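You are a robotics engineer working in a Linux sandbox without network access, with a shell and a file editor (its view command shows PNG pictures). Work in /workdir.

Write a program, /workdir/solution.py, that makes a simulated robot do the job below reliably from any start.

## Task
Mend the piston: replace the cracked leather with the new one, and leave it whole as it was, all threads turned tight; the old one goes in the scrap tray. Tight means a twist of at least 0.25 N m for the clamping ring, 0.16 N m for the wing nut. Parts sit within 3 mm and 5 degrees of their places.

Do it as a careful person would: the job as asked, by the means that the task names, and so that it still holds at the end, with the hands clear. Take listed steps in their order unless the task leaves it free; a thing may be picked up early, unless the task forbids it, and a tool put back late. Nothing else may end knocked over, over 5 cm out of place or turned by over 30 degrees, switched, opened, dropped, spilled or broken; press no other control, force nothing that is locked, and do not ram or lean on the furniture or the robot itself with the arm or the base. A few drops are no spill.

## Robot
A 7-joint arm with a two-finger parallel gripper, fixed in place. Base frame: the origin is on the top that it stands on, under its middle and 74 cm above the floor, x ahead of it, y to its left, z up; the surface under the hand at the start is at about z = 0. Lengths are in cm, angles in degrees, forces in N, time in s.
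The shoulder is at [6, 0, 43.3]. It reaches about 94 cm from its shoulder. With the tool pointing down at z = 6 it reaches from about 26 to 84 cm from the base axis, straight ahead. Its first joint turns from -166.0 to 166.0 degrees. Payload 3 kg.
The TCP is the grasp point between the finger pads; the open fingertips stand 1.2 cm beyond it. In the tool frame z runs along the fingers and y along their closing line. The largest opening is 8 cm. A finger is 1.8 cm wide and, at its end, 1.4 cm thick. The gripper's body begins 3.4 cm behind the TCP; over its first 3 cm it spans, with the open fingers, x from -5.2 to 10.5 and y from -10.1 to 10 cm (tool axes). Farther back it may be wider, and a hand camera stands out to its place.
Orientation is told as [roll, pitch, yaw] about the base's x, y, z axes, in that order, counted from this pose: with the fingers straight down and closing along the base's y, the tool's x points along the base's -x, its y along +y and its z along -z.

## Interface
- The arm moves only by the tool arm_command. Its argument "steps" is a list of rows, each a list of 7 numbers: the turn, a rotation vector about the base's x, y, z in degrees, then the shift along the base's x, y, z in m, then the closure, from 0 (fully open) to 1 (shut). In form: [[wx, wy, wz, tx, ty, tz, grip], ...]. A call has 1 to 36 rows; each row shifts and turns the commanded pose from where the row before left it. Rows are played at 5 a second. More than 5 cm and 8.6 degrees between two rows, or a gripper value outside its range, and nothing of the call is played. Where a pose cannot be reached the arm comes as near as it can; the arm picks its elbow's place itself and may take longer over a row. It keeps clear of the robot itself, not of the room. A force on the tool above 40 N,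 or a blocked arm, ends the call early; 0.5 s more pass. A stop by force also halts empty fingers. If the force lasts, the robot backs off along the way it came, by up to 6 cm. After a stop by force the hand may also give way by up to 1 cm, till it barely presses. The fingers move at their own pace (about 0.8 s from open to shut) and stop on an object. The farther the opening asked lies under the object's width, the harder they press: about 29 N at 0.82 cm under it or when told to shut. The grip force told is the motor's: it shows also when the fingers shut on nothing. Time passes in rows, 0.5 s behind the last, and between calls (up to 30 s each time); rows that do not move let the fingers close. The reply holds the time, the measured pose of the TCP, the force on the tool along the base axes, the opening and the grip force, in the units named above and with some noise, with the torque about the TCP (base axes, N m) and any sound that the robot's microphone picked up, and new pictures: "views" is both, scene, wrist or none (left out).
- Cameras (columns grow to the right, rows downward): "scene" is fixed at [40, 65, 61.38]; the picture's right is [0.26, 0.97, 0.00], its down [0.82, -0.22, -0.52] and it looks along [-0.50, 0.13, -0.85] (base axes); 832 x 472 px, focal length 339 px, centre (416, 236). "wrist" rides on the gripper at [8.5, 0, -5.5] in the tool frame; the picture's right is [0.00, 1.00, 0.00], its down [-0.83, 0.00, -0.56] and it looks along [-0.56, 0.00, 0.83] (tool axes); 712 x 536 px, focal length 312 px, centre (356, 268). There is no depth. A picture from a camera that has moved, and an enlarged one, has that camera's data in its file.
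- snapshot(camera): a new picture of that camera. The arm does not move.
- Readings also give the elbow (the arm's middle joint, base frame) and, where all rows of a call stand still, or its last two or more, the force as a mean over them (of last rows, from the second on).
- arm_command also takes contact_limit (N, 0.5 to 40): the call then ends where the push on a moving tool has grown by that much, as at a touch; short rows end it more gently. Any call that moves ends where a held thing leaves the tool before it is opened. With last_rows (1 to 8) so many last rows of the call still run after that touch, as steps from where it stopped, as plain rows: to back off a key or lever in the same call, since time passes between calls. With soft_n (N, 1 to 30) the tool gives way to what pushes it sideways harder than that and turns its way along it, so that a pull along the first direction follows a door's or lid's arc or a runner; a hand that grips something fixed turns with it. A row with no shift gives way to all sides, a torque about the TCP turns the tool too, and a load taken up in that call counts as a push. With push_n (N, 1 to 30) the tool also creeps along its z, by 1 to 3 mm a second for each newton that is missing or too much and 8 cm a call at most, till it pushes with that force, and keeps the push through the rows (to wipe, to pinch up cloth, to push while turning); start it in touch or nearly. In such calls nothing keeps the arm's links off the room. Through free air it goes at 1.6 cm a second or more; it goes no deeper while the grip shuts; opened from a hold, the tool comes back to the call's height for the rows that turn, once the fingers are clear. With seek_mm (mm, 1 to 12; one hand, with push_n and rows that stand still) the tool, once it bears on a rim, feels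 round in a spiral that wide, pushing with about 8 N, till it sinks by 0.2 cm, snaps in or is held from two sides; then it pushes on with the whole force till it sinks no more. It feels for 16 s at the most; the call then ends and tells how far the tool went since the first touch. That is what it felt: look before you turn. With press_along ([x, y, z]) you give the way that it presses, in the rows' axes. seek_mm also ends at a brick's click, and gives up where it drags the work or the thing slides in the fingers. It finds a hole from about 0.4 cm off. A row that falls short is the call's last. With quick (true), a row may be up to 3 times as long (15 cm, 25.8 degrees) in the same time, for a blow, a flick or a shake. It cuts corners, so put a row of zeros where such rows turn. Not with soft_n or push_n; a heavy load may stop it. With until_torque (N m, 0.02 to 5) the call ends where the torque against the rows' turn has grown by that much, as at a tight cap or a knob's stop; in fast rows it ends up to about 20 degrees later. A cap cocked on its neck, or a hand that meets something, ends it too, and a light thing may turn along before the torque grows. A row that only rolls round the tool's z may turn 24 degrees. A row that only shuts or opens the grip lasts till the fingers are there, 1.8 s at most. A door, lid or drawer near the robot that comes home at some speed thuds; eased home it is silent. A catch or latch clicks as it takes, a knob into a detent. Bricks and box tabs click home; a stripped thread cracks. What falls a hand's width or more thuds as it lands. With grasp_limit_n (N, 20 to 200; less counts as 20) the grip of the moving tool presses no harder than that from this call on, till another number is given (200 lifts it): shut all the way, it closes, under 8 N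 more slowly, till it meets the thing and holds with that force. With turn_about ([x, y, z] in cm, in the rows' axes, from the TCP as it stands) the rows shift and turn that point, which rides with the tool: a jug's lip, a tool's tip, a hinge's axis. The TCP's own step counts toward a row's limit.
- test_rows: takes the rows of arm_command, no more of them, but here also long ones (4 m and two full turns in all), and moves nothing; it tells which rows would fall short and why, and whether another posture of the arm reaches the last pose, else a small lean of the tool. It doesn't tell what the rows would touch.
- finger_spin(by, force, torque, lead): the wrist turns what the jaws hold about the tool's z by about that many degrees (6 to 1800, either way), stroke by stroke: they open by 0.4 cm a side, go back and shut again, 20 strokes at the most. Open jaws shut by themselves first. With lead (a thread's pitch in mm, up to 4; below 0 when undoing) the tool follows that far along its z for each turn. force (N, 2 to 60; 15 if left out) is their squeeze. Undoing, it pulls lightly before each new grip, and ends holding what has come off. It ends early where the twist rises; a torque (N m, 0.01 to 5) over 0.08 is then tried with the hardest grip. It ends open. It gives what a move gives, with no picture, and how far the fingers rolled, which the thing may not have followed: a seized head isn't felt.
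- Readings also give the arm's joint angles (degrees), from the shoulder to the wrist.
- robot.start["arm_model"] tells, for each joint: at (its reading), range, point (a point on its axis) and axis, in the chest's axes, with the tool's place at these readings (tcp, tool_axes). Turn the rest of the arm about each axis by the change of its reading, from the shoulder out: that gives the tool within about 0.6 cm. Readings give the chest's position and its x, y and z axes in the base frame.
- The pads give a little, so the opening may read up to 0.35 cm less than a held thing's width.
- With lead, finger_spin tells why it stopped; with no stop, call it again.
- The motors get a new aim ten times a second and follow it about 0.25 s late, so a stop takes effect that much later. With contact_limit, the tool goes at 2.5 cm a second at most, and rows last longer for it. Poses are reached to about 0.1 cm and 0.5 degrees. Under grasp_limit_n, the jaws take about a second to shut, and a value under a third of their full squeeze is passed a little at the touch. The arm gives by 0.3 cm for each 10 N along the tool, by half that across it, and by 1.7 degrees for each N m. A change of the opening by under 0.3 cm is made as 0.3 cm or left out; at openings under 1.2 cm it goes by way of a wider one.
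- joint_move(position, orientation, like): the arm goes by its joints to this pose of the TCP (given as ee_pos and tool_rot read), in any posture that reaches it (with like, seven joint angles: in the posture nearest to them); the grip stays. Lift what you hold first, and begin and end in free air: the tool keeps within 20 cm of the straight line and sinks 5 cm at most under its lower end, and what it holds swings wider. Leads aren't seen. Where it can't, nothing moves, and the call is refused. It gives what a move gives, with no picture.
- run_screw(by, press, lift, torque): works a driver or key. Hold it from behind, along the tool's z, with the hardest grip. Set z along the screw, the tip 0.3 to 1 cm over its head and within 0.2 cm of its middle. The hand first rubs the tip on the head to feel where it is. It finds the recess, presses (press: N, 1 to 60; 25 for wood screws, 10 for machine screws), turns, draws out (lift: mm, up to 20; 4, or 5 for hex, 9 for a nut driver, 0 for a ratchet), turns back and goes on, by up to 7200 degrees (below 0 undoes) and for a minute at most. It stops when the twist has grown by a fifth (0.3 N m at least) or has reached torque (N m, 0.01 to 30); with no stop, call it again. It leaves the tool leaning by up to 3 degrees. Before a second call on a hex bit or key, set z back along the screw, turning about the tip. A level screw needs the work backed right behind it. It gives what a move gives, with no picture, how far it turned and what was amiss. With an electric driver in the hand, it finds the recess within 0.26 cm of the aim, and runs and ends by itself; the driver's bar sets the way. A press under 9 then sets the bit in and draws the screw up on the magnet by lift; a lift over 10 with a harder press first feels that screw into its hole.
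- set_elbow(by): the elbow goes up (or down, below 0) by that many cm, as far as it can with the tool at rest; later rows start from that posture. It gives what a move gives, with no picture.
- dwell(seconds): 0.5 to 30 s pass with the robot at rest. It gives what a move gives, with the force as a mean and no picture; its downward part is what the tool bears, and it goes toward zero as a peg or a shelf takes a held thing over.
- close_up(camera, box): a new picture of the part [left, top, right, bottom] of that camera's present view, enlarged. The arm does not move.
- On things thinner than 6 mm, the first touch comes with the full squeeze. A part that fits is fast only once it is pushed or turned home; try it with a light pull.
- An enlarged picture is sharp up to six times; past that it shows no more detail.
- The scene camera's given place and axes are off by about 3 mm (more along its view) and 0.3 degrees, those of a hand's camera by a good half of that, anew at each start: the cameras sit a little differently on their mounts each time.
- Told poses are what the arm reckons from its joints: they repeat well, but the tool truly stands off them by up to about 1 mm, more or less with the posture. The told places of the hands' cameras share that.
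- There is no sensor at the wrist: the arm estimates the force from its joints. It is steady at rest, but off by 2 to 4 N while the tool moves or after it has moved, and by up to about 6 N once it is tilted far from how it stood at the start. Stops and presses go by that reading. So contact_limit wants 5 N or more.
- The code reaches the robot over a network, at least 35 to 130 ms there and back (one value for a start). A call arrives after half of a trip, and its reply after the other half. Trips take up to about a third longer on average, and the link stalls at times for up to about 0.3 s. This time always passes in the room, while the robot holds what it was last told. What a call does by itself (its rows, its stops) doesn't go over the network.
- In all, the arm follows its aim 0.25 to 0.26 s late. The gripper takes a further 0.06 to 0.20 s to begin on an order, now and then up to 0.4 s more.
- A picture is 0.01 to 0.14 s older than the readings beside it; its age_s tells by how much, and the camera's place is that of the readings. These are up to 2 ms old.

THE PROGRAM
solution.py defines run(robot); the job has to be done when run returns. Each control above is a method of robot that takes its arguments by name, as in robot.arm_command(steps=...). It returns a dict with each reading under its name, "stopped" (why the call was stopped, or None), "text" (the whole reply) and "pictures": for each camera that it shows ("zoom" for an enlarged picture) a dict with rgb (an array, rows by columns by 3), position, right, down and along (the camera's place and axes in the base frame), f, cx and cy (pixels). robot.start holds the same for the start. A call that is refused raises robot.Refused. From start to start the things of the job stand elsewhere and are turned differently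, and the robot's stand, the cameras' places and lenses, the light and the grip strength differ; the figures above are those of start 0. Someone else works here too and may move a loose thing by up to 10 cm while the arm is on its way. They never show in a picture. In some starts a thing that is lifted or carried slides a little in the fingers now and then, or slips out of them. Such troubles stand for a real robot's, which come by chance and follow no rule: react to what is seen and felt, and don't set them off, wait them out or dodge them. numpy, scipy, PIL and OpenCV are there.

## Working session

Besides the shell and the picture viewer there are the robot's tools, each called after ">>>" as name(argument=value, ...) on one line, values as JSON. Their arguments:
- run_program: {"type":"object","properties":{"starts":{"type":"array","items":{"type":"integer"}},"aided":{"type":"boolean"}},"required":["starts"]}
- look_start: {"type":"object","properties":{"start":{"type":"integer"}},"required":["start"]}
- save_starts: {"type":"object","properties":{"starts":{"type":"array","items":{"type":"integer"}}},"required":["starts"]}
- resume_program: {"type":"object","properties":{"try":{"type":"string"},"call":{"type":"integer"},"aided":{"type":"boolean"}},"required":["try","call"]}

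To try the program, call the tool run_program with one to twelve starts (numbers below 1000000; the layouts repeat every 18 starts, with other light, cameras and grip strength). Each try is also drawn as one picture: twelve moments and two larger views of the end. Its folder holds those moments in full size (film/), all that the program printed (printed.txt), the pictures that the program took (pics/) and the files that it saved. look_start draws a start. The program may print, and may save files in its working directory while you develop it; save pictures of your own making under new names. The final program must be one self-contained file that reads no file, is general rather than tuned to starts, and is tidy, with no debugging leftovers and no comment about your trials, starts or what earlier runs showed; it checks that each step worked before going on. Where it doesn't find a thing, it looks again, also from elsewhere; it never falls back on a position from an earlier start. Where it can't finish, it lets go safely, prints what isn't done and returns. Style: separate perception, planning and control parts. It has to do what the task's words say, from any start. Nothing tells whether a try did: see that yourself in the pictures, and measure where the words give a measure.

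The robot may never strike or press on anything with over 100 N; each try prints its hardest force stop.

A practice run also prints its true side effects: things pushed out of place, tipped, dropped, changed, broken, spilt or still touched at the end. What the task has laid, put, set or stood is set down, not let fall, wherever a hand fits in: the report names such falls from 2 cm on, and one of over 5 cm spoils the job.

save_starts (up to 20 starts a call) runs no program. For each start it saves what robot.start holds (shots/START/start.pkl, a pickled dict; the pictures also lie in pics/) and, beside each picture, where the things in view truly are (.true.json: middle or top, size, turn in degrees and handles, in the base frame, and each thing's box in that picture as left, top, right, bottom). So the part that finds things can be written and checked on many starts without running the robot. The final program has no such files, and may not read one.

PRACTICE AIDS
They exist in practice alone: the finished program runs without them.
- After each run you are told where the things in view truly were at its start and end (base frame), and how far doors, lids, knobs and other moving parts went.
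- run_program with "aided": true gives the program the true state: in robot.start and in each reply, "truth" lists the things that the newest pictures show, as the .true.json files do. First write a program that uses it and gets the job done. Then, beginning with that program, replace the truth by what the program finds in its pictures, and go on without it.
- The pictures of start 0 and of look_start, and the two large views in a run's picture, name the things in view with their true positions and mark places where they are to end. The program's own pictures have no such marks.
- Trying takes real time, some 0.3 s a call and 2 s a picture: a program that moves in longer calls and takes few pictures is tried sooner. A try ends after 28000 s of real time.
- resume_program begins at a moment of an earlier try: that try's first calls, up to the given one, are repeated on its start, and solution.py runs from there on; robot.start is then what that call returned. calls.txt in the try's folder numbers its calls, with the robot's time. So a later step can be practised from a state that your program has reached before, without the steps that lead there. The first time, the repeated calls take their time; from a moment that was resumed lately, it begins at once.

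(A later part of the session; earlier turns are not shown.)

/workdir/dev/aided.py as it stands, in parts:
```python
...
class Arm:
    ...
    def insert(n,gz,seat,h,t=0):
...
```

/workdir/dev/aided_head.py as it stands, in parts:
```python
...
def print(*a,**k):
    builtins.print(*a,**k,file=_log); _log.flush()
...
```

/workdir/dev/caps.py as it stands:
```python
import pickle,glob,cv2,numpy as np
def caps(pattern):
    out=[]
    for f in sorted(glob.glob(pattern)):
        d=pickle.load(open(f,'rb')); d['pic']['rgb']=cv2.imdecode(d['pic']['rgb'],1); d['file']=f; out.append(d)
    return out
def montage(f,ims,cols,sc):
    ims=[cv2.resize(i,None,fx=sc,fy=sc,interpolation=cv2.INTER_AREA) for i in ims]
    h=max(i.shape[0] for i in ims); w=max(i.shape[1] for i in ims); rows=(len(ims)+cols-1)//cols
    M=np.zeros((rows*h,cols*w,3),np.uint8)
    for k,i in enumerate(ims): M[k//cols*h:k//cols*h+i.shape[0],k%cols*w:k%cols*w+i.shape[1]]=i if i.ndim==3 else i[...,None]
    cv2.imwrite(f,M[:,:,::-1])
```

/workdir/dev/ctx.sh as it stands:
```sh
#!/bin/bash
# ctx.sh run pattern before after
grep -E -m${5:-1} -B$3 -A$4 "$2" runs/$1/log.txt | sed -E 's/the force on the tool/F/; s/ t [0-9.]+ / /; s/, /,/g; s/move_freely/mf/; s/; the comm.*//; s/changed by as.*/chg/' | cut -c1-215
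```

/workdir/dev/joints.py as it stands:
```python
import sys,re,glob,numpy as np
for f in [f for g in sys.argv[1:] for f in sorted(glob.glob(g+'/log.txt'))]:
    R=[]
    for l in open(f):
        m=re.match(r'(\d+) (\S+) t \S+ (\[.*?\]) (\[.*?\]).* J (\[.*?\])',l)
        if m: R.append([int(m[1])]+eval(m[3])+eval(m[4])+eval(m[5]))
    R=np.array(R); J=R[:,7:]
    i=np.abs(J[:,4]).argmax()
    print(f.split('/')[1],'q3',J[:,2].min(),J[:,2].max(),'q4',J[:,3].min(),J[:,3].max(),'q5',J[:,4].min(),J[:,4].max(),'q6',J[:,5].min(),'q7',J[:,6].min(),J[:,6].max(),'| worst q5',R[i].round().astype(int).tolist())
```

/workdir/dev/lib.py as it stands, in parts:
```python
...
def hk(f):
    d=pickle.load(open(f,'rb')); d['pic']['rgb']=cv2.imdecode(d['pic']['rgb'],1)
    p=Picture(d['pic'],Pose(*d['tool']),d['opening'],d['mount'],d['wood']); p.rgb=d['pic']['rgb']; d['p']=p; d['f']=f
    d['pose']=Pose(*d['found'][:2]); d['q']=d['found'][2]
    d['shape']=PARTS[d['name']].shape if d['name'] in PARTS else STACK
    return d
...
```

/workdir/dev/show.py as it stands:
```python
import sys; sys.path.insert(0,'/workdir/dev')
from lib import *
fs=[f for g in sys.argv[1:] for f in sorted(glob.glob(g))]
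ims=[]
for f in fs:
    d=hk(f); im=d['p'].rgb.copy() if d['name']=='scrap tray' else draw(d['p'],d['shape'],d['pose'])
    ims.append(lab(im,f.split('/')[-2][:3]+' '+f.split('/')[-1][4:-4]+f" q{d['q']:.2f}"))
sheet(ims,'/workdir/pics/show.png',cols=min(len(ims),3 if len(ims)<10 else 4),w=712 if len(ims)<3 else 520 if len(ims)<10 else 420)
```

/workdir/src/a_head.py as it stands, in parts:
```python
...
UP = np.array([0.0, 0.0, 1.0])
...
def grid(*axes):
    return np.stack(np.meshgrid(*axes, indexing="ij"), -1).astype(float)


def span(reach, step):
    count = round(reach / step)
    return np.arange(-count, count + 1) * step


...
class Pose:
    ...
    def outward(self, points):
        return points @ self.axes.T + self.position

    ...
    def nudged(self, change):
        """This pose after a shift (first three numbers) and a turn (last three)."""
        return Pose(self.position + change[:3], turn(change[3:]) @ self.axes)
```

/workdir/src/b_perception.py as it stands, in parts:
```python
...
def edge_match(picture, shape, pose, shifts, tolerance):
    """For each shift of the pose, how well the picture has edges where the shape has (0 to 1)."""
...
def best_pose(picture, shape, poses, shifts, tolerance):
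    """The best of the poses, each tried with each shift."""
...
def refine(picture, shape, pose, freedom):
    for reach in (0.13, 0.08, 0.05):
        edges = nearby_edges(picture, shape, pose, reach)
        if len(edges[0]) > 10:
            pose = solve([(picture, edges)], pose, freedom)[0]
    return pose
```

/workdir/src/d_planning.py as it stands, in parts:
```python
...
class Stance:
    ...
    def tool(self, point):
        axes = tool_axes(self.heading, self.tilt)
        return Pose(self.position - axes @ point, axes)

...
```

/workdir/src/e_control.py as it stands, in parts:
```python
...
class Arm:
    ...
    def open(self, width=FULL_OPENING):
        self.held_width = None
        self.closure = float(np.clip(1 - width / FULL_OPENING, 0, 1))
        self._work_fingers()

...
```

>>> run_program(starts=[10,17,20,24,26,27,30,31,32,33,34,36], aided=true)

```text
start 10: the program ran to its end; ended at 974 s after 558 calls; force stops 0; side effects: none; picture: runs/026_start10/film.png
truly, at the start (base frame, cm): new leather middle [53.4, 29.1, 0.9], turned -144.0 degrees; valve rubber middle [42.0, 23.0, 9.4], turned 0.0 degrees; valve weight middle [42.0, 23.0, 10.4], turned 0.0 degrees; clamping ring middle [42.0, 23.0, 7.8], turned 0.0 degrees; wing nut middle [42.0, 23.0, 13.0], turned 0.0 degrees; cracked leather middle [42.0, 23.0, 6.9], turned 0.0 degrees; pist scrap top [69.4, 26.8, 0.4], turned 126.0 degrees; scrap tray middle [69.4, 26.8, 1.3], turned 126.0 degrees; leaflet middle [23.1, 48.4, 13.3], turned 10.0 degrees
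truly, at the end (base frame, cm): new leather middle [42.1, 23.0, 6.9], turned 142.0 degrees; valve rubber middle [42.0, 23.0, 9.4], turned -94.0 degrees; valve weight middle [42.0, 23.0, 10.4], turned 0.0 degrees; clamping ring middle [42.0, 23.0, 7.8], turned 68.0 degrees; wing nut middle [42.0, 23.0, 13.0], turned -1.0 degrees; cracked leather middle [69.4, 26.7, 1.3], turned 59.0 degrees; pist scrap top [69.4, 26.8, 0.4], turned 126.0 degrees; leaflet middle [23.1, 48.4, 13.3], turned 10.0 degrees; parts rest middle [15.0, 20.0, 1.1], turned 0.0 degrees; scrap tray middle [69.4, 26.8, 1.3], turned 126.0 degrees
setback 132 the part slipped from the fingers
The piston has its new leather, and the cracked one is in the scrap tray.

start 17: the program ran to its end; ended at 931 s after 533 calls; force stops 0; side effects: none; picture: runs/026_start17/film.png
truly, at the start (base frame, cm): new leather middle [55.4, 14.0, 0.9], turned 34.0 degrees; valve rubber middle [47.0, 18.0, 9.4], turned 0.0 degrees; valve weight middle [47.0, 18.0, 10.4], turned 0.0 degrees; clamping ring middle [47.0, 18.0, 7.8], turned 0.0 degrees; wing nut middle [47.0, 18.0, 13.0], turned 0.0 degrees; cracked leather middle [47.0, 18.0, 6.9], turned 0.0 degrees; pist scrap top [69.4, 25.5, 0.4], turned 17.0 degrees; leaflet middle [20.7, 42.9, 13.3], turned 20.0 degrees; parts rest middle [20.0, 15.0, 1.1], turned 0.0 degrees
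truly, at the end (base frame, cm): new leather middle [47.0, 17.9, 6.9], turned 74.0 degrees; valve rubber middle [47.0, 18.0, 9.4], turned 0.0 degrees; valve weight middle [47.0, 17.9, 10.4], turned 0.0 degrees; clamping ring middle [47.0, 18.0, 7.8], turned 80.0 degrees; wing nut middle [47.0, 18.0, 13.0], turned -1.0 degrees; cracked leather middle [69.2, 25.5, 1.3], turned 76.0 degrees; pist scrap top [69.4, 25.5, 0.4], turned 17.0 degrees; scrap tray middle [69.4, 25.5, 1.3], turned 17.0 degrees; parts rest middle [20.0, 15.0, 1.1], turned 0.0 degrees; leaflet middle [20.7, 42.9, 13.3], turned 20.0 degrees
The piston has its new leather, and the cracked one is in the scrap tray.

start 20: the program ran to its end; ended at 966 s after 533 calls; force stops 0; side effects: none; picture: runs/026_start20/film.png
truly, at the start (base frame, cm): new leather middle [59.8, 31.0, 0.9], turned 36.0 degrees; valve rubber middle [42.0, 23.0, 9.4], turned 0.0 degrees; valve weight middle [42.0, 23.0, 10.4], turned 0.0 degrees; clamping ring middle [42.0, 23.0, 7.8], turned 0.0 degrees; wing nut middle [42.0, 23.0, 13.0], turned 0.0 degrees; cracked leather middle [42.0, 23.0, 6.9], turned 0.0 degrees; pist scrap top [69.3, 10.7, 0.4], turned 98.0 degrees; scrap tray middle [69.3, 10.7, 1.3], turned 98.0 degrees
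truly, at the end (base frame, cm): new leather middle [42.0, 23.0, 6.9], turned 59.0 degrees; valve rubber middle [42.0, 23.0, 9.4], turned -91.0 degrees; valve weight middle [42.0, 23.0, 10.4], turned 0.0 degrees; clamping ring middle [42.0, 23.0, 7.8], turned 67.0 degrees; wing nut middle [42.0, 23.0, 13.0], turned 0.0 degrees; cracked leather middle [69.3, 10.5, 1.3], turned 37.0 degrees; pist scrap top [69.3, 10.7, 0.4], turned 98.0 degrees; parts rest middle [15.0, 20.0, 1.1], turned 0.0 degrees; leaflet middle [18.9, 48.3, 13.3], turned 10.0 degrees; scrap tray middle [69.3, 10.7, 1.3], turned 98.0 degrees
The piston has its new leather, and the cracked one is in the scrap tray.

start 24: the program ran to its end; ended at 1135 s after 618 calls; force stops 0; side effects: none; picture: runs/026_start24/film.png
truly, at the start (base frame, cm): new leather middle [57.4, 8.9, 0.9], turned 98.0 degrees; valve rubber middle [37.0, 23.0, 9.4], turned 0.0 degrees; valve weight middle [37.0, 23.0, 10.4], turned 0.0 degrees; clamping ring middle [37.0, 23.0, 7.8], turned 0.0 degrees; wing nut middle [37.0, 23.0, 13.0], turned 0.0 degrees; cracked leather middle [37.0, 23.0, 6.9], turned 0.0 degrees; pist scrap top [60.8, 24.2, 0.4], turned -33.0 degrees; scrap tray middle [60.8, 24.2, 1.3], turned -33.0 degrees
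truly, at the end (base frame, cm): new leather middle [37.1, 23.0, 6.9], turned -170.0 degrees; valve rubber middle [36.9, 23.0, 9.4], turned 0.0 degrees; valve weight middle [37.1, 23.0, 10.4], turned 0.0 degrees; clamping ring middle [37.0, 23.0, 7.8], turned 71.0 degrees; wing nut middle [37.0, 23.0, 13.0], turned 0.0 degrees; cracked leather middle [60.9, 24.5, 1.3], turned -3.0 degrees; pist scrap top [60.8, 24.2, 0.4], turned -33.0 degrees; scrap tray middle [60.8, 24.2, 1.3], turned -33.0 degrees; parts rest middle [10.0, 20.0, 1.1], turned 0.0 degrees
setback 461 something held the hand back as it rose
setback 478 the part slipped from the fingers
setback 505 the wing nut sits badly in the fingers
The piston has its new leather, and the cracked one is in the scrap tray.

start 26: the program ran to its end; ended at 1051 s after 557 calls; force stops 0; side effects: none; picture: runs/026_start26/film.png
truly, at the start (base frame, cm): new leather middle [62.9, 10.2, 0.9], turned 63.0 degrees; valve rubber middle [52.0, 8.0, 9.4], turned 0.0 degrees; valve weight middle [52.0, 8.0, 10.4], turned 0.0 degrees; clamping ring middle [52.0, 8.0, 7.8], turned 0.0 degrees; wing nut middle [52.0, 8.0, 13.0], turned 0.0 degrees; cracked leather middle [52.0, 8.0, 6.9], turned 0.0 degrees; pist scrap top [84.8, 13.7, 0.4], turned -48.0 degrees
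truly, at the end (base frame, cm): new leather middle [52.0, 8.0, 6.9], turned 73.0 degrees; valve rubber middle [52.0, 8.0, 9.4], turned 0.0 degrees; valve weight middle [52.0, 8.0, 10.4], turned 0.0 degrees; clamping ring middle [52.0, 8.0, 7.8], turned 84.0 degrees; wing nut middle [52.0, 8.0, 13.0], turned 0.0 degrees; cracked leather middle [84.8, 13.7, 1.3], turned 161.0 degrees; pist scrap top [84.8, 13.7, 0.4], turned -48.0 degrees; parts rest middle [25.0, 5.0, 1.1], turned 0.0 degrees; leaflet middle [19.1, 28.7, 13.3], turned -6.0 degrees; scrap tray middle [84.8, 13.7, 1.3], turned -48.0 degrees
The piston has its new leather, and the cracked one is in the scrap tray.

start 27: the program ran to its end; ended at 943 s after 545 calls; force stops 0; side effects: none; picture: runs/026_start27/film.png
truly, at the start (base frame, cm): new leather middle [44.7, 41.0, 0.9], turned -83.0 degrees; valve rubber middle [37.0, 23.0, 9.4], turned 0.0 degrees; valve weight middle [37.0, 23.0, 10.4], turned 0.0 degrees; clamping ring middle [37.0, 23.0, 7.8], turned 0.0 degrees; wing nut middle [37.0, 23.0, 13.0], turned 0.0 degrees; cracked leather middle [37.0, 23.0, 6.9], turned 0.0 degrees; pist scrap top [53.7, 22.0, 0.4], turned -156.0 degrees; scrap tray middle [53.7, 22.0, 1.3], turned -156.0 degrees; pump barrel middle [67.0, 56.0, 11.0], turned 0.0 degrees
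truly, at the end (base frame, cm): new leather middle [37.0, 23.0, 6.9], turned -125.0 degrees; valve rubber middle [37.0, 23.0, 9.4], turned 0.0 degrees; valve weight middle [37.0, 23.0, 10.4], turned 0.0 degrees; clamping ring middle [37.0, 23.0, 7.8], turned -7.0 degrees; wing nut middle [37.0, 23.0, 13.0], turned 0.0 degrees; cracked leather middle [53.6, 21.9, 1.3], turned 34.0 degrees; pist scrap top [53.7, 22.0, 0.4], turned -156.0 degrees; scrap tray middle [53.7, 22.0, 1.3], turned -156.0 degrees; parts rest middle [10.0, 20.0, 1.1], turned 0.0 degrees; leaflet middle [4.0, 42.0, 13.3], turned 10.0 degrees
setback 112 the part slipped from the fingers
The piston has its new leather, and the cracked one is in the scrap tray.

start 30: the program ran to its end; ended at 988 s after 516 calls; force stops 0; side effects: none; picture: runs/026_start30/film.png
truly, at the start (base frame, cm): new leather middle [68.4, 8.8, 0.9], turned -3.0 degrees; valve rubber middle [57.0, 13.0, 9.4], turned 0.0 degrees; valve weight middle [57.0, 13.0, 10.4], turned 0.0 degrees; clamping ring middle [57.0, 13.0, 7.8], turned 0.0 degrees; wing nut middle [57.0, 13.0, 13.0], turned 0.0 degrees; cracked leather middle [57.0, 13.0, 6.9], turned 0.0 degrees; pist scrap top [89.9, 12.9, 0.4], turned 16.0 degrees
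truly, at the end (base frame, cm): new leather middle [57.1, 13.0, 6.9], turned 66.0 degrees; valve rubber middle [57.0, 13.0, 9.4], turned 0.0 degrees; valve weight middle [57.0, 13.0, 10.4], turned 0.0 degrees; clamping ring middle [57.0, 13.0, 7.8], turned -4.0 degrees; wing nut middle [57.0, 13.0, 13.0], turned 0.0 degrees; cracked leather middle [87.6, 12.1, 1.3], turned 131.0 degrees; pist scrap top [89.9, 12.9, 0.4], turned 16.0 degrees; parts rest middle [30.0, 10.0, 1.1], turned 0.0 degrees; leaflet middle [27.5, 37.7, 13.3], turned 17.0 degrees; scrap tray middle [89.9, 12.9, 1.3], turned 16.0 degrees
The piston has its new leather, and the cracked one is in the scrap tray.

start 31: the program ran to its end; ended at 1014 s after 535 calls; force stops 0; side effects: none; picture: runs/026_start31/film.png
truly, at the start (base frame, cm): new leather middle [63.1, 26.7, 0.9], turned -83.0 degrees; valve rubber middle [47.0, 18.0, 9.4], turned 0.0 degrees; valve weight middle [47.0, 18.0, 10.4], turned 0.0 degrees; clamping ring middle [47.0, 18.0, 7.8], turned 0.0 degrees; wing nut middle [47.0, 18.0, 13.0], turned 0.0 degrees; cracked leather middle [47.0, 18.0, 6.9], turned 0.0 degrees; pist scrap top [82.2, 26.1, 0.4], turned -34.0 degrees; leaflet middle [20.2, 38.4, 13.3], turned 12.0 degrees
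truly, at the end (base frame, cm): new leather middle [47.0, 18.0, 6.9], turned 153.0 degrees; valve rubber middle [47.0, 18.0, 9.4], turned 8.0 degrees; valve weight middle [47.0, 18.0, 10.4], turned 1.0 degrees; clamping ring middle [47.0, 18.0, 7.8], turned 78.0 degrees; wing nut middle [47.0, 18.0, 13.0], turned 0.0 degrees; cracked leather middle [82.6, 26.1, 1.3], turned -180.0 degrees; pist scrap top [82.4, 26.2, 0.4], turned -34.0 degrees; leaflet middle [20.2, 38.4, 13.3], turned 12.0 degrees; parts rest middle [20.0, 15.0, 1.1], turned 0.0 degrees
The piston has its new leather, and the cracked one is in the scrap tray.

start 32: the program ran to its end; ended at 988 s after 532 calls; force stops 0; side effects: none; picture: runs/026_start32/film.png
truly, at the start (base frame, cm): new leather middle [75.6, 7.3, 0.9], turned -167.0 degrees; valve rubber middle [57.0, 13.0, 9.4], turned 0.0 degrees; valve weight middle [57.0, 13.0, 10.4], turned 0.0 degrees; clamping ring middle [57.0, 13.0, 7.8], turned 0.0 degrees; wing nut middle [57.0, 13.0, 13.0], turned 0.0 degrees; cracked leather middle [57.0, 13.0, 6.9], turned 0.0 degrees; pist scrap top [89.7, 11.8, 0.4], turned -176.0 degrees; parts rest middle [30.0, 10.0, 1.1], turned 0.0 degrees
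truly, at the end (base frame, cm): new leather middle [57.0, 13.0, 6.9], turned -54.0 degrees; valve rubber middle [57.0, 13.0, 9.4], turned 0.0 degrees; valve weight middle [57.0, 13.0, 10.4], turned 0.0 degrees; clamping ring middle [57.0, 13.0, 7.8], turned -1.0 degrees; wing nut middle [57.0, 13.0, 13.0], turned -1.0 degrees; cracked leather middle [87.1, 11.8, 1.3], turned 153.0 degrees; pist scrap top [89.7, 11.8, 0.4], turned -176.0 degrees; parts rest middle [30.0, 10.0, 1.1], turned 0.0 degrees; leaflet middle [35.1, 41.5, 13.3], turned 1.0 degrees; scrap tray middle [89.7, 11.8, 1.3], turned -176.0 degrees
The piston has its new leather, and the cracked one is in the scrap tray.

start 33: the program ran to its end; ended at 980 s after 561 calls; force stops 0; side effects: none; picture: runs/026_start33/film.png
truly, at the start (base frame, cm): new leather middle [75.0, 23.6, 0.9], turned 84.0 degrees; valve rubber middle [57.0, 28.0, 9.4], turned 0.0 degrees; valve weight middle [57.0, 28.0, 10.4], turned 0.0 degrees; clamping ring middle [57.0, 28.0, 7.8], turned 0.0 degrees; wing nut middle [57.0, 28.0, 13.0], turned 0.0 degrees; cracked leather middle [57.0, 28.0, 6.9], turned 0.0 degrees; pist scrap top [89.7, 16.9, 0.4], turned -5.0 degrees; leaflet middle [39.3, 52.5, 13.3], turned 16.0 degrees; parts rest middle [30.0, 25.0, 1.1], turned 0.0 degrees
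truly, at the end (base frame, cm): new leather middle [57.0, 27.9, 6.9], turned 127.0 degrees; valve rubber middle [57.0, 27.9, 9.4], turned 0.0 degrees; valve weight middle [57.1, 28.0, 10.4], turned 0.0 degrees; clamping ring middle [57.0, 28.0, 7.8], turned 85.0 degrees; wing nut middle [57.0, 28.0, 13.0], turned 0.0 degrees; cracked leather middle [87.3, 17.3, 1.3], turned -174.0 degrees; pist scrap top [89.8, 17.0, 0.4], turned -5.0 degrees; leaflet middle [39.3, 52.5, 13.3], turned 16.0 degrees; parts rest middle [30.0, 25.0, 1.1], turned 0.0 degrees
setback 269 the fingers did not get hold of the new leather
The piston has its new leather, and the cracked one is in the scrap tray.

start 34: the program ran to its end; ended at 969 s after 529 calls; force stops 0; side effects: none; picture: runs/026_start34/film.png
truly, at the start (base frame, cm): new leather middle [74.4, 14.8, 0.9], turned -42.0 degrees; valve rubber middle [52.0, 18.0, 9.4], turned 0.0 degrees; valve weight middle [52.0, 18.0, 10.4], turned 0.0 degrees; clamping ring middle [52.0, 18.0, 7.8], turned 0.0 degrees; wing nut middle [52.0, 18.0, 13.0], turned 0.0 degrees; cracked leather middle [52.0, 18.0, 6.9], turned 0.0 degrees; pist scrap top [88.2, 8.0, 0.4], turned 21.0 degrees; leaflet middle [30.5, 45.9, 13.3], turned -11.0 degrees
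truly, at the end (base frame, cm): new leather middle [52.1, 18.0, 6.9], turned -125.0 degrees; valve rubber middle [52.1, 18.0, 9.4], turned -1.0 degrees; valve weight middle [52.0, 18.0, 10.4], turned -1.0 degrees; clamping ring middle [52.0, 18.0, 7.8], turned -28.0 degrees; wing nut middle [52.0, 18.0, 13.0], turned -1.0 degrees; cracked leather middle [87.3, 7.3, 1.3], turned 153.0 degrees; pist scrap top [88.3, 8.0, 0.4], turned 21.0 degrees; parts rest middle [25.0, 15.0, 1.1], turned 0.0 degrees; leaflet middle [30.5, 45.9, 13.3], turned -11.0 degrees
The piston has its new leather, and the cracked one is in the scrap tray.

start 36: the program ran to its end; ended at 963 s after 540 calls; force stops 0; side effects: none; picture: runs/026_start36/film.png
truly, at the start (base frame, cm): new leather middle [28.3, 59.8, 0.9], turned -61.0 degrees; valve rubber middle [20.5, 46.0, 9.4], turned 45.0 degrees; valve weight middle [20.5, 46.0, 10.4], turned 45.0 degrees; clamping ring middle [20.5, 46.0, 7.8], turned 45.0 degrees; wing nut middle [20.5, 46.0, 13.0], turned 45.0 degrees; cracked leather middle [20.5, 46.0, 6.9], turned 45.0 degrees; pist scrap top [41.9, 75.2, 0.4], turned 83.0 degrees; leaflet middle [-11.2, 55.1, 13.3], turned 36.0 degrees
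truly, at the end (base frame, cm): new leather middle [20.5, 46.0, 6.9], turned -138.0 degrees; valve rubber middle [20.5, 46.0, 9.4], turned 43.0 degrees; valve weight middle [20.5, 45.9, 10.4], turned 35.0 degrees; clamping ring middle [20.5, 46.0, 7.8], turned 128.0 degrees; wing nut middle [20.5, 46.0, 13.0], turned -138.0 degrees; cracked leather middle [41.8, 74.1, 1.3], turned -144.0 degrees; pist scrap top [42.0, 75.3, 0.4], turned 83.0 degrees; leaflet middle [-11.2, 55.1, 13.3], turned 36.0 degrees; parts rest middle [3.5, 24.7, 1.1], turned 45.0 degrees
The piston has its new leather, and the cracked one is in the scrap tray.
```

```bash
cd /workdir; sed -i 's/s\/, \/,\/g;/s\/, \/,\/g; s\/J \\[[^]]*\\] \/\/;/' dev/ctx.sh; dev/ctx.sh 026_start24 "SETBACK" 4 3 3; echo; dev/ctx.sh 026_start33 SETBACK 7 1; echo; dev/ctx.sh 026_start10 SETBACK 1 2;  dev/ctx.sh 026_start27 SETBACK 1 2; python3 dev/joints.py 'runs/026*' | cut -c1-100; grep -h ELBOW runs/026_start1*/log.txt | head -3 | cut -c1-400
```

```text
458 lower<slide_on<fit [37.08,23.0,14.21] [-0.3,0.0,178.9] F [-1.0,0.7,2.2] Mz -0.07 w 1.94 held [-0.08,0.0,0.31] z13.9 y-1.0 t0  in row 5: F chg
459 lower<slide_on<fit [37.08,23.0,14.21] [-0.3,0.0,178.9] F [-1.2,0.4,2.2] Mz -0.06 w 1.94 held [-0.08,0.0,0.31] z13.9 y-1.0 t0  in row 5: F chg
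460 feel_for_hole<slide_on<fit [37.07,23.0,14.2] [-0.3,0.1,178.4] F [-1.0,1.4,1.3] Mz -0.06 w 1.94 held [-0.07,0.0,0.3] z13.9 y-1.0 t0  in row 3: it sank and bears again,or is held from two sides; 
461 rise<rise_clear<slide_on [37.07,22.98,14.21] [-0.3,0.1,178.3] F [-1.4,0.8,0.1] Mz -0.17 w 1.94 held [-0.07,-0.02,0.31] z13.9 y-1.0 t0  in row 3: F chg
  !!SETBACK something held the hand back as it rose [37.0,23.0,13.9] yaw -1.0 tilt 0
462 rise<rise_clear<free_hand [37.09,22.97,15.56] [-0.3,0.1,178.3] F [-0.5,1.6,0.2] Mz -0.2 w 1.94 held [-0.09,0.07,0.26] z15.3 y-1.0 t0  
463 mf<travel<park [37.02,22.98,19.38] [-0.2,0.1,178.3] F [-0.1,0.6,-1.1] Mz -0.35 w 1.94 held [-0.02,-0.02,0.28] z19.1 y-1.0 t0  
464 mf<travel<park [48.99,35.16,19.4] [0.1,0.1,0.5] F [0.1,1.1,0.4] Mz -0.15 w 1.94 held [-0.11,-0.06,0.4] z19.0 y-179.0 t0  
--
475 lower<pick_up<fit [48.95,35.19,1.93] [-0.4,0.0,0.0] F [-0.7,0.8,1.5] Mz -0.12 w 6.63   
476 lower<pick_up<fit [48.97,35.24,1.46] [-0.4,0.0,0.0] F [0.0,0.6,1.2] Mz -0.08 w 6.63   
477 grip<close_on<pick_up [48.97,35.24,1.45] [-0.4,0.0,0.0] F [0.0,0.7,1.1] Mz -0.07 w 1.94 held [-0.13,-0.04,0.25] z1.2 y-180.0 t0  
478 rise<pick_up<fit [48.92,35.27,3.67] [-0.3,-0.1,0.0] F [1.0,0.7,0.2] Mz -0.16 w 0.0 held [-0.28,0.14,2.47] z1.2 y180.0 t0  in row 7: the held thing left the tool
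  !!SETBACK the part slipped from the fingers [49.2,35.4,1.2] yaw 180.0 tilt 0
479 open<free_hand<_attempt [48.93,35.27,3.65] [-0.3,0.0,0.0] F [0.9,0.6,0.3] Mz -0.17 w 0.99   
480 rise<rise_clear<free_hand [48.95,35.33,7.01] [-0.3,0.0,0.0] F [0.0,1.2,-0.4] Mz -0.16 w 0.99   
STEP fit wing nut
--
502 mf<travel<slide_on [49.07,35.42,19.5] [0.2,-0.2,-0.3] F [0.1,1.0,0.0] Mz -0.17 w 1.94 held [-0.03,-0.02,0.2] z19.3 y180.0 t0  
503 mf<travel<slide_on [36.92,23.02,19.43] [-0.2,-0.2,179.7] F [0.0,0.5,0.1] Mz -0.01 w 1.94 held [-0.02,0.02,0.33] z19.1 y0.0 t0  
504 mf<travel<slide_on [37.03,23.09,16.09] [0.2,0.0,-179.8] F [-1.0,0.9,-0.8] Mz -0.02 w 1.94 held [-0.03,-0.01,0.39] z15.7 y0.0 t0  
  SEE locate_held wing nut q 0.80 at [37.76,23.17,15.01] yaw 179 lean 4.8 err [0.66,0.05,0.5] true tilt 0 yaw 0.0 pic 505 0.1s
  !!SETBACK the wing nut sits badly in the fingers [37.0,23.1,15.7] yaw 0.0 tilt 0
506 mf<travel<park [36.88,23.03,19.39] [-0.2,-0.1,-179.8] F [-0.1,-0.3,-0.6] Mz -0.23 w 1.94 held [-0.08,0.03,0.39] z19.0 y0.0 t0  
507 mf<travel<park [48.87,35.04,19.36] [0.0,0.2,0.5] F [-0.7,-0.6,-0.1] Mz -0.14 w 1.94 held [-0.03,-0.04,0.36] z19.0 y-179.0 t0  
508 mf<travel<park [48.98,35.04,5.34] [0.1,-0.1,-0.1] F [-0.7,-0.1,1.0] Mz 0.09 w 1.94 held [-0.02,-0.04,0.54] z4.8 y180.0 t0  

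  !!MOVED new leather [73.2 25.1  0.9] -> [72.6 25.5  0.9] tilt 0
  SEE locate new leather q 0.80 at [73.03,25.17,0.0] yaw 0 lean 0.0 err [0.43,-0.33,-0.05] true tilt 0 yaw 85.0 pic 265 0.0s
  !!MOVED new leather [72.6 25.5  0.9] -> [67.4 29.9  0.9] tilt 0
266 mf<pick_up<fit [72.93,25.48,4.82] [0.1,40.1,105.1] F [-0.2,-0.1,2.9] Mz -0.03 w 7.49   
267 lower<pick_up<fit [72.96,25.51,2.31] [0.0,39.6,105.0] F [2.2,0.1,3.6] Mz -0.08 w 7.49   
268 lower<pick_up<fit [72.94,25.48,1.78] [0.0,39.6,105.0] F [2.0,-1.3,4.9] Mz -0.2 w 7.49   
269 grip<close_on<pick_up [72.94,25.48,1.78] [0.0,39.6,105.0] F [2.0,-1.3,4.9] Mz -0.21 w 0.0 held [-4.96,4.21,-2.96] z0.9 y85.0 t0  
  !!SETBACK the fingers did not get hold of the new leather [67.4,29.9,0.9] yaw 85.0 tilt 0
270 open<free_hand<_attempt [72.94,25.48,1.78] [0.0,39.6,105.0] F [2.0,-1.3,4.9] Mz -0.2 w 1.01   

132 mf<travel<park [51.69,20.4,19.24] [-0.1,0.1,13.4] F [-0.1,2.5,0.6] Mz 0.01 w 0.0 held [-3.22,2.15,16.73] z2.5 y68.0 t51  in row 5: the held thing left the tool
  !!SETBACK the part slipped from the fingers [54.3,23.2,2.5] yaw 68.0 tilt 51
  !!MOVED valve rubber [54.3 23.2  2.5] -> [53.  22.   0.3] tilt 0
133 open<free_hand<_attempt [51.67,20.41,19.23] [-0.1,0.0,13.4] F [0.1,2.5,0.4] Mz 0.01 w 0.99   
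112 rise<rise_clear<lift_off [36.93,23.04,14.93] [0.1,-0.1,-0.2] F [1.1,-0.5,0.8] Mz -0.18 w 0.0 held [-0.06,-0.05,4.53] z10.4 y0.0 t0  in row 9: the held thing left the tool
  !!SETBACK the part slipped from the fingers [37.0,23.0,10.4] yaw 0.0 tilt 0
113 open<free_hand<_attempt [36.98,23.06,14.89] [0.0,0.0,-0.2] F [0.7,-0.9,1.6] Mz -0.04 w 8.0   
114 rise<rise_clear<free_hand [36.94,22.99,16.94] [0.0,0.0,-0.2] F [0.8,-0.2,1.3] Mz -0.02 w 8.0   
026_start10 q3 -8.0 59.0 q4 55.0 160.0 q5 -59.0 54.0 q6 -7.0 q7 -136.0 64.0 | worst q5 [402, 53, 22,
026_start17 q3 -33.0 35.0 q4 69.0 165.0 q5 -46.0 31.0 q6 -14.0 q7 -151.0 60.0 | worst q5 [510, 47, 1
026_start20 q3 -4.0 53.0 q4 52.0 162.0 q5 -51.0 73.0 q6 -9.0 q7 -132.0 89.0 | worst q5 [229, 35, 9, 
026_start24 q3 -10.0 160.0 q4 45.0 173.0 q5 -68.0 78.0 q6 -22.0 q7 -186.0 67.0 | worst q5 [510, 49, 
026_start26 q3 -7.0 48.0 q4 59.0 155.0 q5 -73.0 20.0 q6 -5.0 q7 -154.0 25.0 | worst q5 [246, 76, 14,
026_start27 q3 -16.0 55.0 q4 78.0 173.0 q5 -50.0 27.0 q6 -22.0 q7 -138.0 68.0 | worst q5 [189, 37, 2
026_start30 q3 -28.0 43.0 q4 46.0 153.0 q5 -56.0 83.0 q6 2.0 q7 -155.0 32.0 | worst q5 [226, 43, -4,
026_start31 q3 -11.0 48.0 q4 57.0 153.0 q5 -79.0 51.0 q6 -3.0 q7 -143.0 35.0 | worst q5 [266, 63, 27
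026_start32 q3 -1.0 46.0 q4 49.0 153.0 q5 -58.0 55.0 q6 -2.0 q7 -143.0 67.0 | worst q5 [241, 81, 15,
026_start33 q3 -10.0 43.0 q4 45.0 145.0 q5 -76.0 32.0 q6 4.0 q7 -156.0 78.0 | worst q5 [309, 43, 15,
026_start34 q3 -8.0 43.0 q4 52.0 157.0 q5 -60.0 37.0 q6 -6.0 q7 -142.0 51.0 | worst q5 [242, 80, 12,
026_start36 q3 -41.0 40.0 q4 46.0 167.0 q5 -73.0 30.0 q6 -15.0 q7 -151.0 111.0 | worst q5 [257, 35, 
  ELBOW ent: [-0.18, 0.01, 0.13] | gripper_width: 0.99 | grasp_force: 0.2 | joint angles: [-26.9, -3.6, 58.7, 125.9, 2.9, 76.1, -2.6] | elbow: [11.18, 5.19, 75.1] | out of reach, approached as far as the arm can: row 1 | chest position: [-0.0, 0.01, 43.29] | chest axes: [[1.0, 0.0, 0.0], [0.0, 1.0, 0.0], [0.0, 0.0, 1.0]]
  ELBOW ent: [-0.3, -0.44, 0.06] | gripper_width: 6.08 | grasp_force: 0.1 | joint angles: [-20.7, 33.6, 23.2, 150.4, 51.6, 28.6, 9.8] | elbow: [29.38, -5.4, 65.4] | out of reach, approached as far as the arm can: row 1 | chest position: [-0.0, 0.01, 43.29] | chest axes: [[1.0, 0.0, 0.0], [0.0, 1.0, 0.0], [0.0, 0.0, 1.0]]
  ELBOW t: [-0.33, -0.13, 0.05] | gripper_width: 6.58 | grasp_force: 0.1 | joint angles: [-2.6, 14.8, 30.6, 149.7, -23.5, 18.9, -1.4] | elbow: [21.11, 3.49, 72.1] | out of reach, approached as far as the arm can: row 1 | chest position: [-0.0, 0.01, 43.29] | chest axes: [[1.0, 0.0, 0.0], [0.0, 1.0, 0.0], [0.0, 0.0, 1.0]]
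```

```bash
cd /workdir; python3 - <<'EOF'
import re
last=None
for l in open('runs/026_start24/log.txt'):
    m=re.match(r'(\d+) (\S+) t \S+ (\[.*?\]) (\[.*?\]).* J (\[.*?\])',l)
    if m:
        J=eval(m[5])
        if last is None or abs(J[2]-last)>14: print(m[1],m[2],m[3],m[4],J); last=J[2]
EOF
python3 dev/show.py 'runs/026_start24/cap_*held_nut*' | tail -1; grep "locate_held wing" runs/026_start24/log.txt
```

```text
1 move_freely<travel<view [45.47, 14.37, 38.01] [-0.1, 19.8, 20.2] [18, -7, 2, 132, 0, 75, 0]
7 move_freely<travel<view [32.82, 42.28, 38.01] [0.0, 20.2, 57.5] [37, 7, 22, 115, -2, 78, 2]
13 move_freely<travel<view [50.58, 8.06, 37.99] [0.2, 19.9, 10.6] [11, -1, 0, 125, 0, 76, 0]
16 move_freely<travel<picture_from [37.17, 23.02, 38.02] [-0.2, 40.1, 52.5] [26, 1, 15, 124, -8, 94, -10]
19 move_freely<travel<picture_from [37.16, 22.98, 17.97] [-0.1, 0.1, 179.6] [1, 9, 31, 158, -17, 16, -131]
26 move_freely<travel<picture_from [37.16, 23.03, 18.01] [0.1, -0.2, -0.7] [29, 7, 7, 158, -3, 15, 40]
42 screw<unscrew<lift_off [37.04, 23.0, 13.18] [0.1, 0.0, -179.8] [-8, 23, 33, 152, -55, 15, -104]
44 move_freely<regrip<unscrew [36.97, 23.12, 13.22] [0.1, 0.0, -0.5] [31, 17, 4, 156, -8, 7, 43]
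46 screw<unscrew<lift_off [37.01, 22.99, 13.31] [-0.1, 0.1, -179.5] [-9, 23, 34, 152, -55, 15, -104]
48 move_freely<regrip<unscrew [36.95, 23.12, 13.3] [-0.1, 0.1, 0.2] [31, 17, 4, 156, -8, 7, 43]
50 screw<unscrew<lift_off [36.99, 23.02, 13.39] [0.0, 0.0, -179.3] [-9, 22, 34, 152, -54, 15, -104]
52 move_freely<regrip<unscrew [36.98, 23.09, 13.45] [-0.2, -0.3, -0.3] [32, 17, 3, 156, -9, 7, 44]
54 screw<unscrew<lift_off [36.98, 23.0, 13.48] [0.1, 0.3, -178.9] [-9, 22, 34, 152, -55, 15, -104]
56 move_freely<regrip<unscrew [36.97, 23.15, 13.39] [-0.1, -0.1, 0.0] [31, 17, 3, 156, -9, 7, 43]
58 screw<unscrew<lift_off [37.03, 23.02, 13.47] [0.2, 0.3, -179.2] [-9, 22, 34, 152, -54, 15, -104]
60 move_freely<regrip<unscrew [36.94, 23.16, 13.44] [-0.1, -0.2, 0.5] [32, 17, 3, 156, -9, 7, 43]
62 screw<unscrew<lift_off [37.0, 23.04, 13.53] [0.2, 0.3, -179.2] [-9, 22, 34, 152, -54, 15, -104]
64 move_freely<regrip<unscrew [36.95, 23.03, 13.62] [0.4, 0.1, -0.2] [30, 16, 5, 156, -8, 7, 42]
66 screw<unscrew<lift_off [37.03, 23.02, 13.62] [0.0, 0.1, -179.1] [-10, 22, 35, 152, -54, 15, -105]
68 move_freely<regrip<unscrew [36.94, 23.03, 13.59] [-0.2, -0.1, 0.0] [31, 16, 4, 156, -9, 8, 43]
70 screw<unscrew<lift_off [37.0, 22.99, 13.72] [0.1, 0.2, -179.1] [-10, 22, 35, 152, -54, 16, -105]
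72 move_freely<regrip<unscrew [36.95, 23.03, 13.7] [-0.1, 0.0, 0.3] [31, 16, 4, 156, -9, 8, 43]
74 screw<unscrew<lift_off [37.02, 23.0, 13.78] [0.0, 0.2, -179.0] [-10, 22, 35, 152, -53, 15, -105]
76 move_freely<regrip<unscrew [36.96, 23.09, 13.81] [0.3, 0.1, 0.1] [29, 16, 5, 156, -8, 8, 42]
78 screw<unscrew<lift_off [37.03, 23.01, 13.89] [0.0, 0.3, -179.0] [-10, 22, 35, 152, -53, 16, -106]
82 move_freely<regrip<unscrew [36.99, 23.0, 13.88] [-0.1, 0.2, -0.1] [30, 16, 5, 156, -9, 8, 43]
84 screw<unscrew<lift_off [36.98, 23.0, 13.93] [0.0, 0.3, -179.2] [-10, 21, 35, 153, -53, 15, -106]
88 move_freely<regrip<unscrew [36.94, 23.02, 13.88] [0.2, 0.0, 0.4] [30, 16, 5, 157, -9, 8, 42]
90 screw<unscrew<lift_off [37.0, 23.02, 14.03] [-0.2, 0.2, -178.9] [-10, 21, 36, 153, -53, 15, -106]
93 move_freely<travel<park [36.9, 23.03, 19.45] [-0.1, 0.1, -179.4] [-30, 9, 62, 158, -25, 19, -126]
94 move_freely<travel<park [48.91, 35.03, 19.47] [-0.2, 0.0, 0.5] [23, 24, 16, 126, -13, 31, 48]
115 move_freely<travel<park [44.45, 8.08, 5.41] [-0.1, 0.1, 53.1] [10, 34, -2, 149, -18, -3, -26]
121 move_freely<travel<height_on_rod [44.36, 8.08, 21.99] [-0.1, 0.0, 53.1] [-6, 0, 18, 158, 0, 23, -41]
129 lower<take_hold<lift_off [36.91, 23.11, 10.59] [0.2, 0.1, 0.0] [28, 23, 3, 154, -21, 3, 52]
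133 move_freely<travel<park [36.94, 23.08, 19.19] [-0.3, 0.0, 0.4] [15, 5, 20, 158, -6, 17, 41]
135 move_freely<travel<park [35.51, 6.57, 5.22] [0.1, 0.0, 53.3] [15, 34, -5, 163, -10, -16, -32]
141 move_freely<travel<height_on_rod [35.47, 6.56, 17.55] [-0.1, -0.3, 53.7] [-1, -1, 15, 173, 3, 8, -43]
393 move_freely<travel<pick_up [35.53, 6.59, 5.23] [-0.2, 0.2, 53.5] [19, 34, -10, 162, -19, -16, -25]
400 move_freely<travel<slide_on [35.5, 6.65, 19.29] [0.1, 0.0, 54.0] [-3, -6, 18, 173, 9, 13, -48]
413 move_freely<travel<pick_up [36.95, 23.07, 19.41] [0.0, 0.1, 0.0] [1, 5, 34, 158, -8, 18, 43]
415 move_freely<travel<pick_up [44.53, 8.11, 5.43] [0.0, 0.0, 53.1] [6, 34, -2, 147, -36, -2, -12]
422 move_freely<travel<slide_on [44.49, 8.14, 19.42] [0.0, 0.0, 53.1] [-21, 6, 31, 157, -9, 18, -34]
427 lower<slide_on<fit [37.13, 22.98, 11.54] [-0.1, 0.1, 0.1] [14, 22, 13, 152, -40, 8, 66]
430 rise<rise_clear<fit [37.1, 22.96, 17.48] [0.0, 0.1, 0.0] [0, 10, 32, 157, -20, 15, 51]
437 move_freely<travel<pick_up [49.07, 35.11, 5.39] [0.0, -0.2, 0.0] [19, 46, 17, 118, -36, 21, 64]
445 move_freely<travel<slide_on [36.94, 23.14, 19.41] [0.4, -0.2, -180.0] [-48, 24, 74, 154, -54, 30, -106]
446 move_freely<travel<slide_on [37.0, 23.15, 16.01] [0.0, 0.1, -179.6] [-35, 28, 59, 152, -63, 27, -99]
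464 move_freely<travel<park [48.99, 35.16, 19.4] [0.1, 0.1, 0.5] [10, 27, 28, 125, -22, 33, 54]
468 lower<park<free_hand [49.0, 35.17, 1.64] [0.1, 0.1, 0.0] [22, 51, 13, 114, -35, 18, 64]
481 move_freely<travel<height_on_rod [48.98, 35.3, 22.06] [-0.3, -0.1, 0.0] [11, 23, 28, 126, -19, 36, 52]
482 move_freely<travel<height_on_rod [36.94, 23.12, 22.05] [0.1, 0.0, 52.7] [-6, -2, 43, 159, 4, 23, -18]
490 move_freely<travel<view [38.62, 24.2, 38.0] [-0.3, 19.9, 36.7] [-41, -32, 72, 133, 25, 81, -23]
494 move_freely<travel<pick_up [49.27, 35.51, 38.09] [0.0, 0.3, 0.0] [-64, -38, 93, 117, 42, 68, 11]
495 move_freely<travel<pick_up [49.19, 35.55, 5.38] [0.2, -0.2, 0.2] [-91, -62, 134, 113, 74, 42, -5]
502 move_freely<travel<slide_on [49.07, 35.42, 19.5] [0.2, -0.2, -0.3] [-79, -48, 118, 121, 60, 50, 2]
504 move_freely<travel<slide_on [37.03, 23.09, 16.09] [0.2, 0.0, -179.8] [-94, -16, 140, 155, 39, 16, -172]
506 move_freely<travel<park [36.88, 23.03, 19.39] [-0.2, -0.1, -179.8] [-82, -8, 124, 158, 22, 19, -159]
514 raise_elbow<_attempt<<module> [48.96, 35.01, 5.79] [0.0, -0.1, -0.1] [-117, -46, 160, 118, 40, 22, 12]
522 rise<pick_up<fit [48.96, 35.14, 4.91] [-0.1, 0.1, -0.1] [-99, -56, 143, 114, 64, 34, -2]
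523 move_freely<travel<slide_on [48.97, 35.14, 19.43] [-0.2, 0.1, 0.0] [-86, -40, 126, 123, 49, 43, 7]
525 move_freely<travel<slide_on [37.04, 23.2, 15.98] [0.2, 0.1, -179.7] [-103, -14, 147, 156, 32, 14, -167]
530 screw<screw_down<fit [37.02, 23.02, 14.05] [-0.2, -0.2, 0.0] [-73, -34, 124, 150, 72, 29, -13]
534 move_freely<regrip<screw_down [36.96, 23.07, 14.03] [-0.3, -0.3, -179.4] [-101, -20, 148, 153, 48, 14, -180]
536 screw<screw_down<fit [37.07, 23.01, 13.93] [0.0, -0.3, -0.5] [-73, -34, 124, 150, 72, 29, -14]
538 move_freely<regrip<screw_down [36.91, 23.16, 13.98] [0.1, 0.1, -179.5] [-100, -20, 147, 153, 49, 14, -179]
540 screw<screw_down<fit [37.09, 22.99, 13.87] [0.1, -0.2, -1.0] [-73, -34, 124, 150, 73, 29, -13]
542 move_freely<regrip<screw_down [36.99, 23.03, 13.93] [0.1, 0.2, 180.0] [-100, -20, 148, 153, 49, 14, -179]
544 screw<screw_down<fit [37.03, 22.99, 13.85] [0.0, -0.2, -0.7] [-73, -34, 124, 150, 73, 29, -14]
546 move_freely<regrip<screw_down [36.98, 23.06, 13.83] [-0.2, 0.0, 179.8] [-101, -20, 148, 153, 50, 14, -180]
548 screw<screw_down<fit [37.03, 23.0, 13.73] [0.0, -0.2, -0.5] [-73, -35, 124, 150, 73, 29, -14]
550 move_freely<regrip<screw_down [36.94, 23.04, 13.76] [0.1, 0.1, -179.9] [-100, -21, 147, 153, 50, 14, -180]
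552 screw<screw_down<fit [37.06, 23.0, 13.66] [0.1, -0.4, -0.5] [-73, -35, 124, 150, 74, 29, -14]
554 move_freely<regrip<screw_down [36.96, 23.02, 13.62] [0.1, 0.0, -179.7] [-98, -22, 146, 152, 53, 15, -182]
556 screw<screw_down<fit [37.06, 23.0, 13.54] [0.0, -0.4, -0.8] [-73, -35, 124, 149, 74, 30, -14]
558 move_freely<regrip<screw_down [36.95, 23.02, 13.58] [-0.1, -0.1, -180.0] [-99, -22, 146, 152, 53, 15, -182]
560 screw<screw_down<fit [37.04, 23.0, 13.5] [0.1, -0.3, -0.5] [-73, -36, 124, 149, 75, 30, -15]
562 move_freely<regrip<screw_down [36.94, 23.04, 13.51] [0.1, 0.1, -179.7] [-97, -22, 145, 152, 54, 16, -183]
564 screw<screw_down<fit [37.09, 23.0, 13.45] [0.1, -0.3, -0.5] [-73, -36, 124, 149, 75, 30, -15]
566 move_freely<regrip<screw_down [36.92, 23.05, 13.46] [0.0, -0.1, -179.8] [-97, -22, 145, 152, 55, 16, -184]
568 screw<screw_down<fit [37.07, 22.99, 13.35] [0.0, -0.4, -0.8] [-73, -36, 124, 149, 75, 30, -15]
570 move_freely<regrip<screw_down [36.96, 23.04, 13.29] [0.1, -0.3, 180.0] [-98, -23, 146, 152, 54, 16, -183]
572 screw<screw_down<fit [37.06, 23.0, 13.2] [0.0, 0.0, -0.6] [-72, -37, 124, 149, 76, 31, -16]
574 move_freely<regrip<screw_down [36.97, 23.08, 13.31] [0.0, 0.2, 179.9] [-94, -24, 143, 151, 58, 16, -186]
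576 screw<screw_down<fit [37.01, 23.03, 13.23] [0.0, -0.2, 39.4] [-76, -34, 127, 149, 73, 28, -54]
594 move_freely<regrip<screw_down [36.96, 23.04, 13.21] [0.0, 0.1, -179.8] [-94, -24, 143, 151, 59, 17, -186]
614 rise<rise_clear<fit [36.94, 23.04, 17.45] [-0.1, -0.1, 142.3] [-77, -18, 123, 155, 47, 21, -139]
  SEE locate_held wing nut q 0.80 at [48.95, 35.04, 4.07] yaw 1 lean 0.9 err [-0.07, 0.05, -0.03] true tilt 0 yaw -179.0 pic 96 0.1s
  SEE locate_held wing nut q 0.82 at [37.35, 23.22, 14.85] yaw -179 lean 2.4 err [0.4, 0.11, 0.25] true tilt 0 yaw 1.0 pic 447 0.1s
  SEE locate_held wing nut q 0.80 at [49.08, 35.19, 3.73] yaw 0 lean 0.4 err [-0.03, 0.09, -0.07] true tilt 0 yaw -180.0 pic 466 0.1s
  SEE locate_held wing nut q 0.80 at [37.76, 23.17, 15.01] yaw 179 lean 4.8 err [0.66, 0.05, 0.5] true tilt 0 yaw 0.0 pic 505 0.1s
  SEE locate_held wing nut q 0.80 at [48.99, 35.1, 3.57] yaw -0 lean 0.4 err [-0.02, 0.1, -0.03] true tilt 0 yaw 180.0 pic 509 0.1s
  SEE locate_held wing nut q 0.83 at [37.05, 23.24, 14.62] yaw -179 lean 0.4 err [0.06, 0.13, 0.02] true tilt 0 yaw 0.0 pic 526 0.1s
```

View /workdir/pics/show.png

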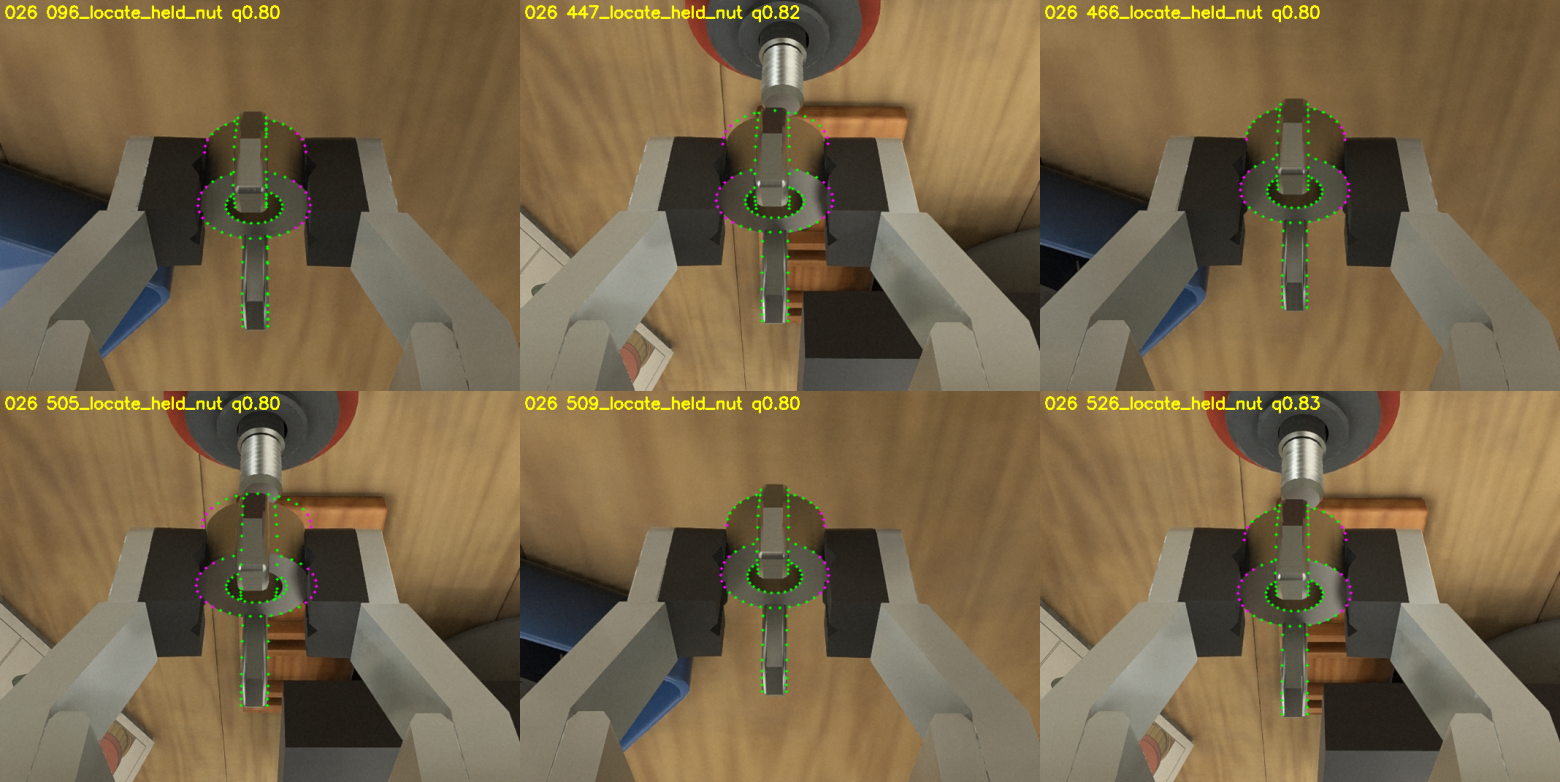

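```bash
cd /workdir; cat > dev/t7.py <<'EOF'
import sys; sys.path.insert(0,'dev')
from lib import *
import collections
def cands(picture, shape, expected):
    closing = picture.tool.axes[:, 1]
    out=[]
    for reach, swing in ((0.3,5),(1.2,20)):
        slides = grid(span(reach, 0.08), span(reach, 0.08)) @ np.array([np.cross(closing, UP), UP])
        poses = [expected.nudged(np.r_[0, 0, 0, s * closing]) for s in span(swing, 5)]
        out.append(refine(picture, shape, best_pose(picture, shape, poses, slides, 0.07), [0.3, 0.3, 0.3, 2.0, 2.0, 2.0]))
    return out
for f in [f for g in sys.argv[1:] for f in sorted(glob.glob(g))]:
    d=hk(f); t=d['truth'].get(d['name']); p=d['p']; sh=d['shape']; exp=Pose(*d['args'][0])
    if not t or 'centre' not in t: continue
    C=cands(p,sh,exp)
    if np.linalg.norm(C[0].position-C[1].position)>0.12:
        print(f[5:],'true tilt',t['tilt'])
        for c in C: print('    err',(c.outward(UP*t['size'][2]/2)-t['centre']).round(2),'off',round(np.linalg.norm(c.position-exp.position),2),'lean',round(c.lean,1),[round(edge_match(p,sh,c,np.zeros((1,3)),tol)[0],3) for tol in (0.02,0.04,0.07)])
EOF
python3 dev/t7.py 'runs/02[356]*/cap_*held*'
```

```text
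026_start24/cap_447_locate_held_nut.pkl true tilt 0
    err [ 0.01  0.11 -0.  ] off 0.12 lean 0.6 [np.float64(0.609), np.float64(0.667), np.float64(0.698)]
    err [0.4  0.11 0.25] off 0.43 lean 2.4 [np.float64(0.539), np.float64(0.623), np.float64(0.684)]
026_start24/cap_505_locate_held_nut.pkl true tilt 0
    err [-0.02  0.09  0.04] off 0.2 lean 0.5 [np.float64(0.618), np.float64(0.664), np.float64(0.696)]
    err [0.66 0.05 0.5 ] off 0.8 lean 4.8 [np.float64(0.482), np.float64(0.586), np.float64(0.656)]
026_start33/cap_316_locate_held_ring.pkl true tilt 0
    err [ 0.   -0.03  0.04] off 0.1 lean 0.4 [np.float64(0.557), np.float64(0.663), np.float64(0.727)]
    err [-0.07 -0.18  0.2 ] off 0.39 lean 4.6 [np.float64(0.538), np.float64(0.655), np.float64(0.735)]
```

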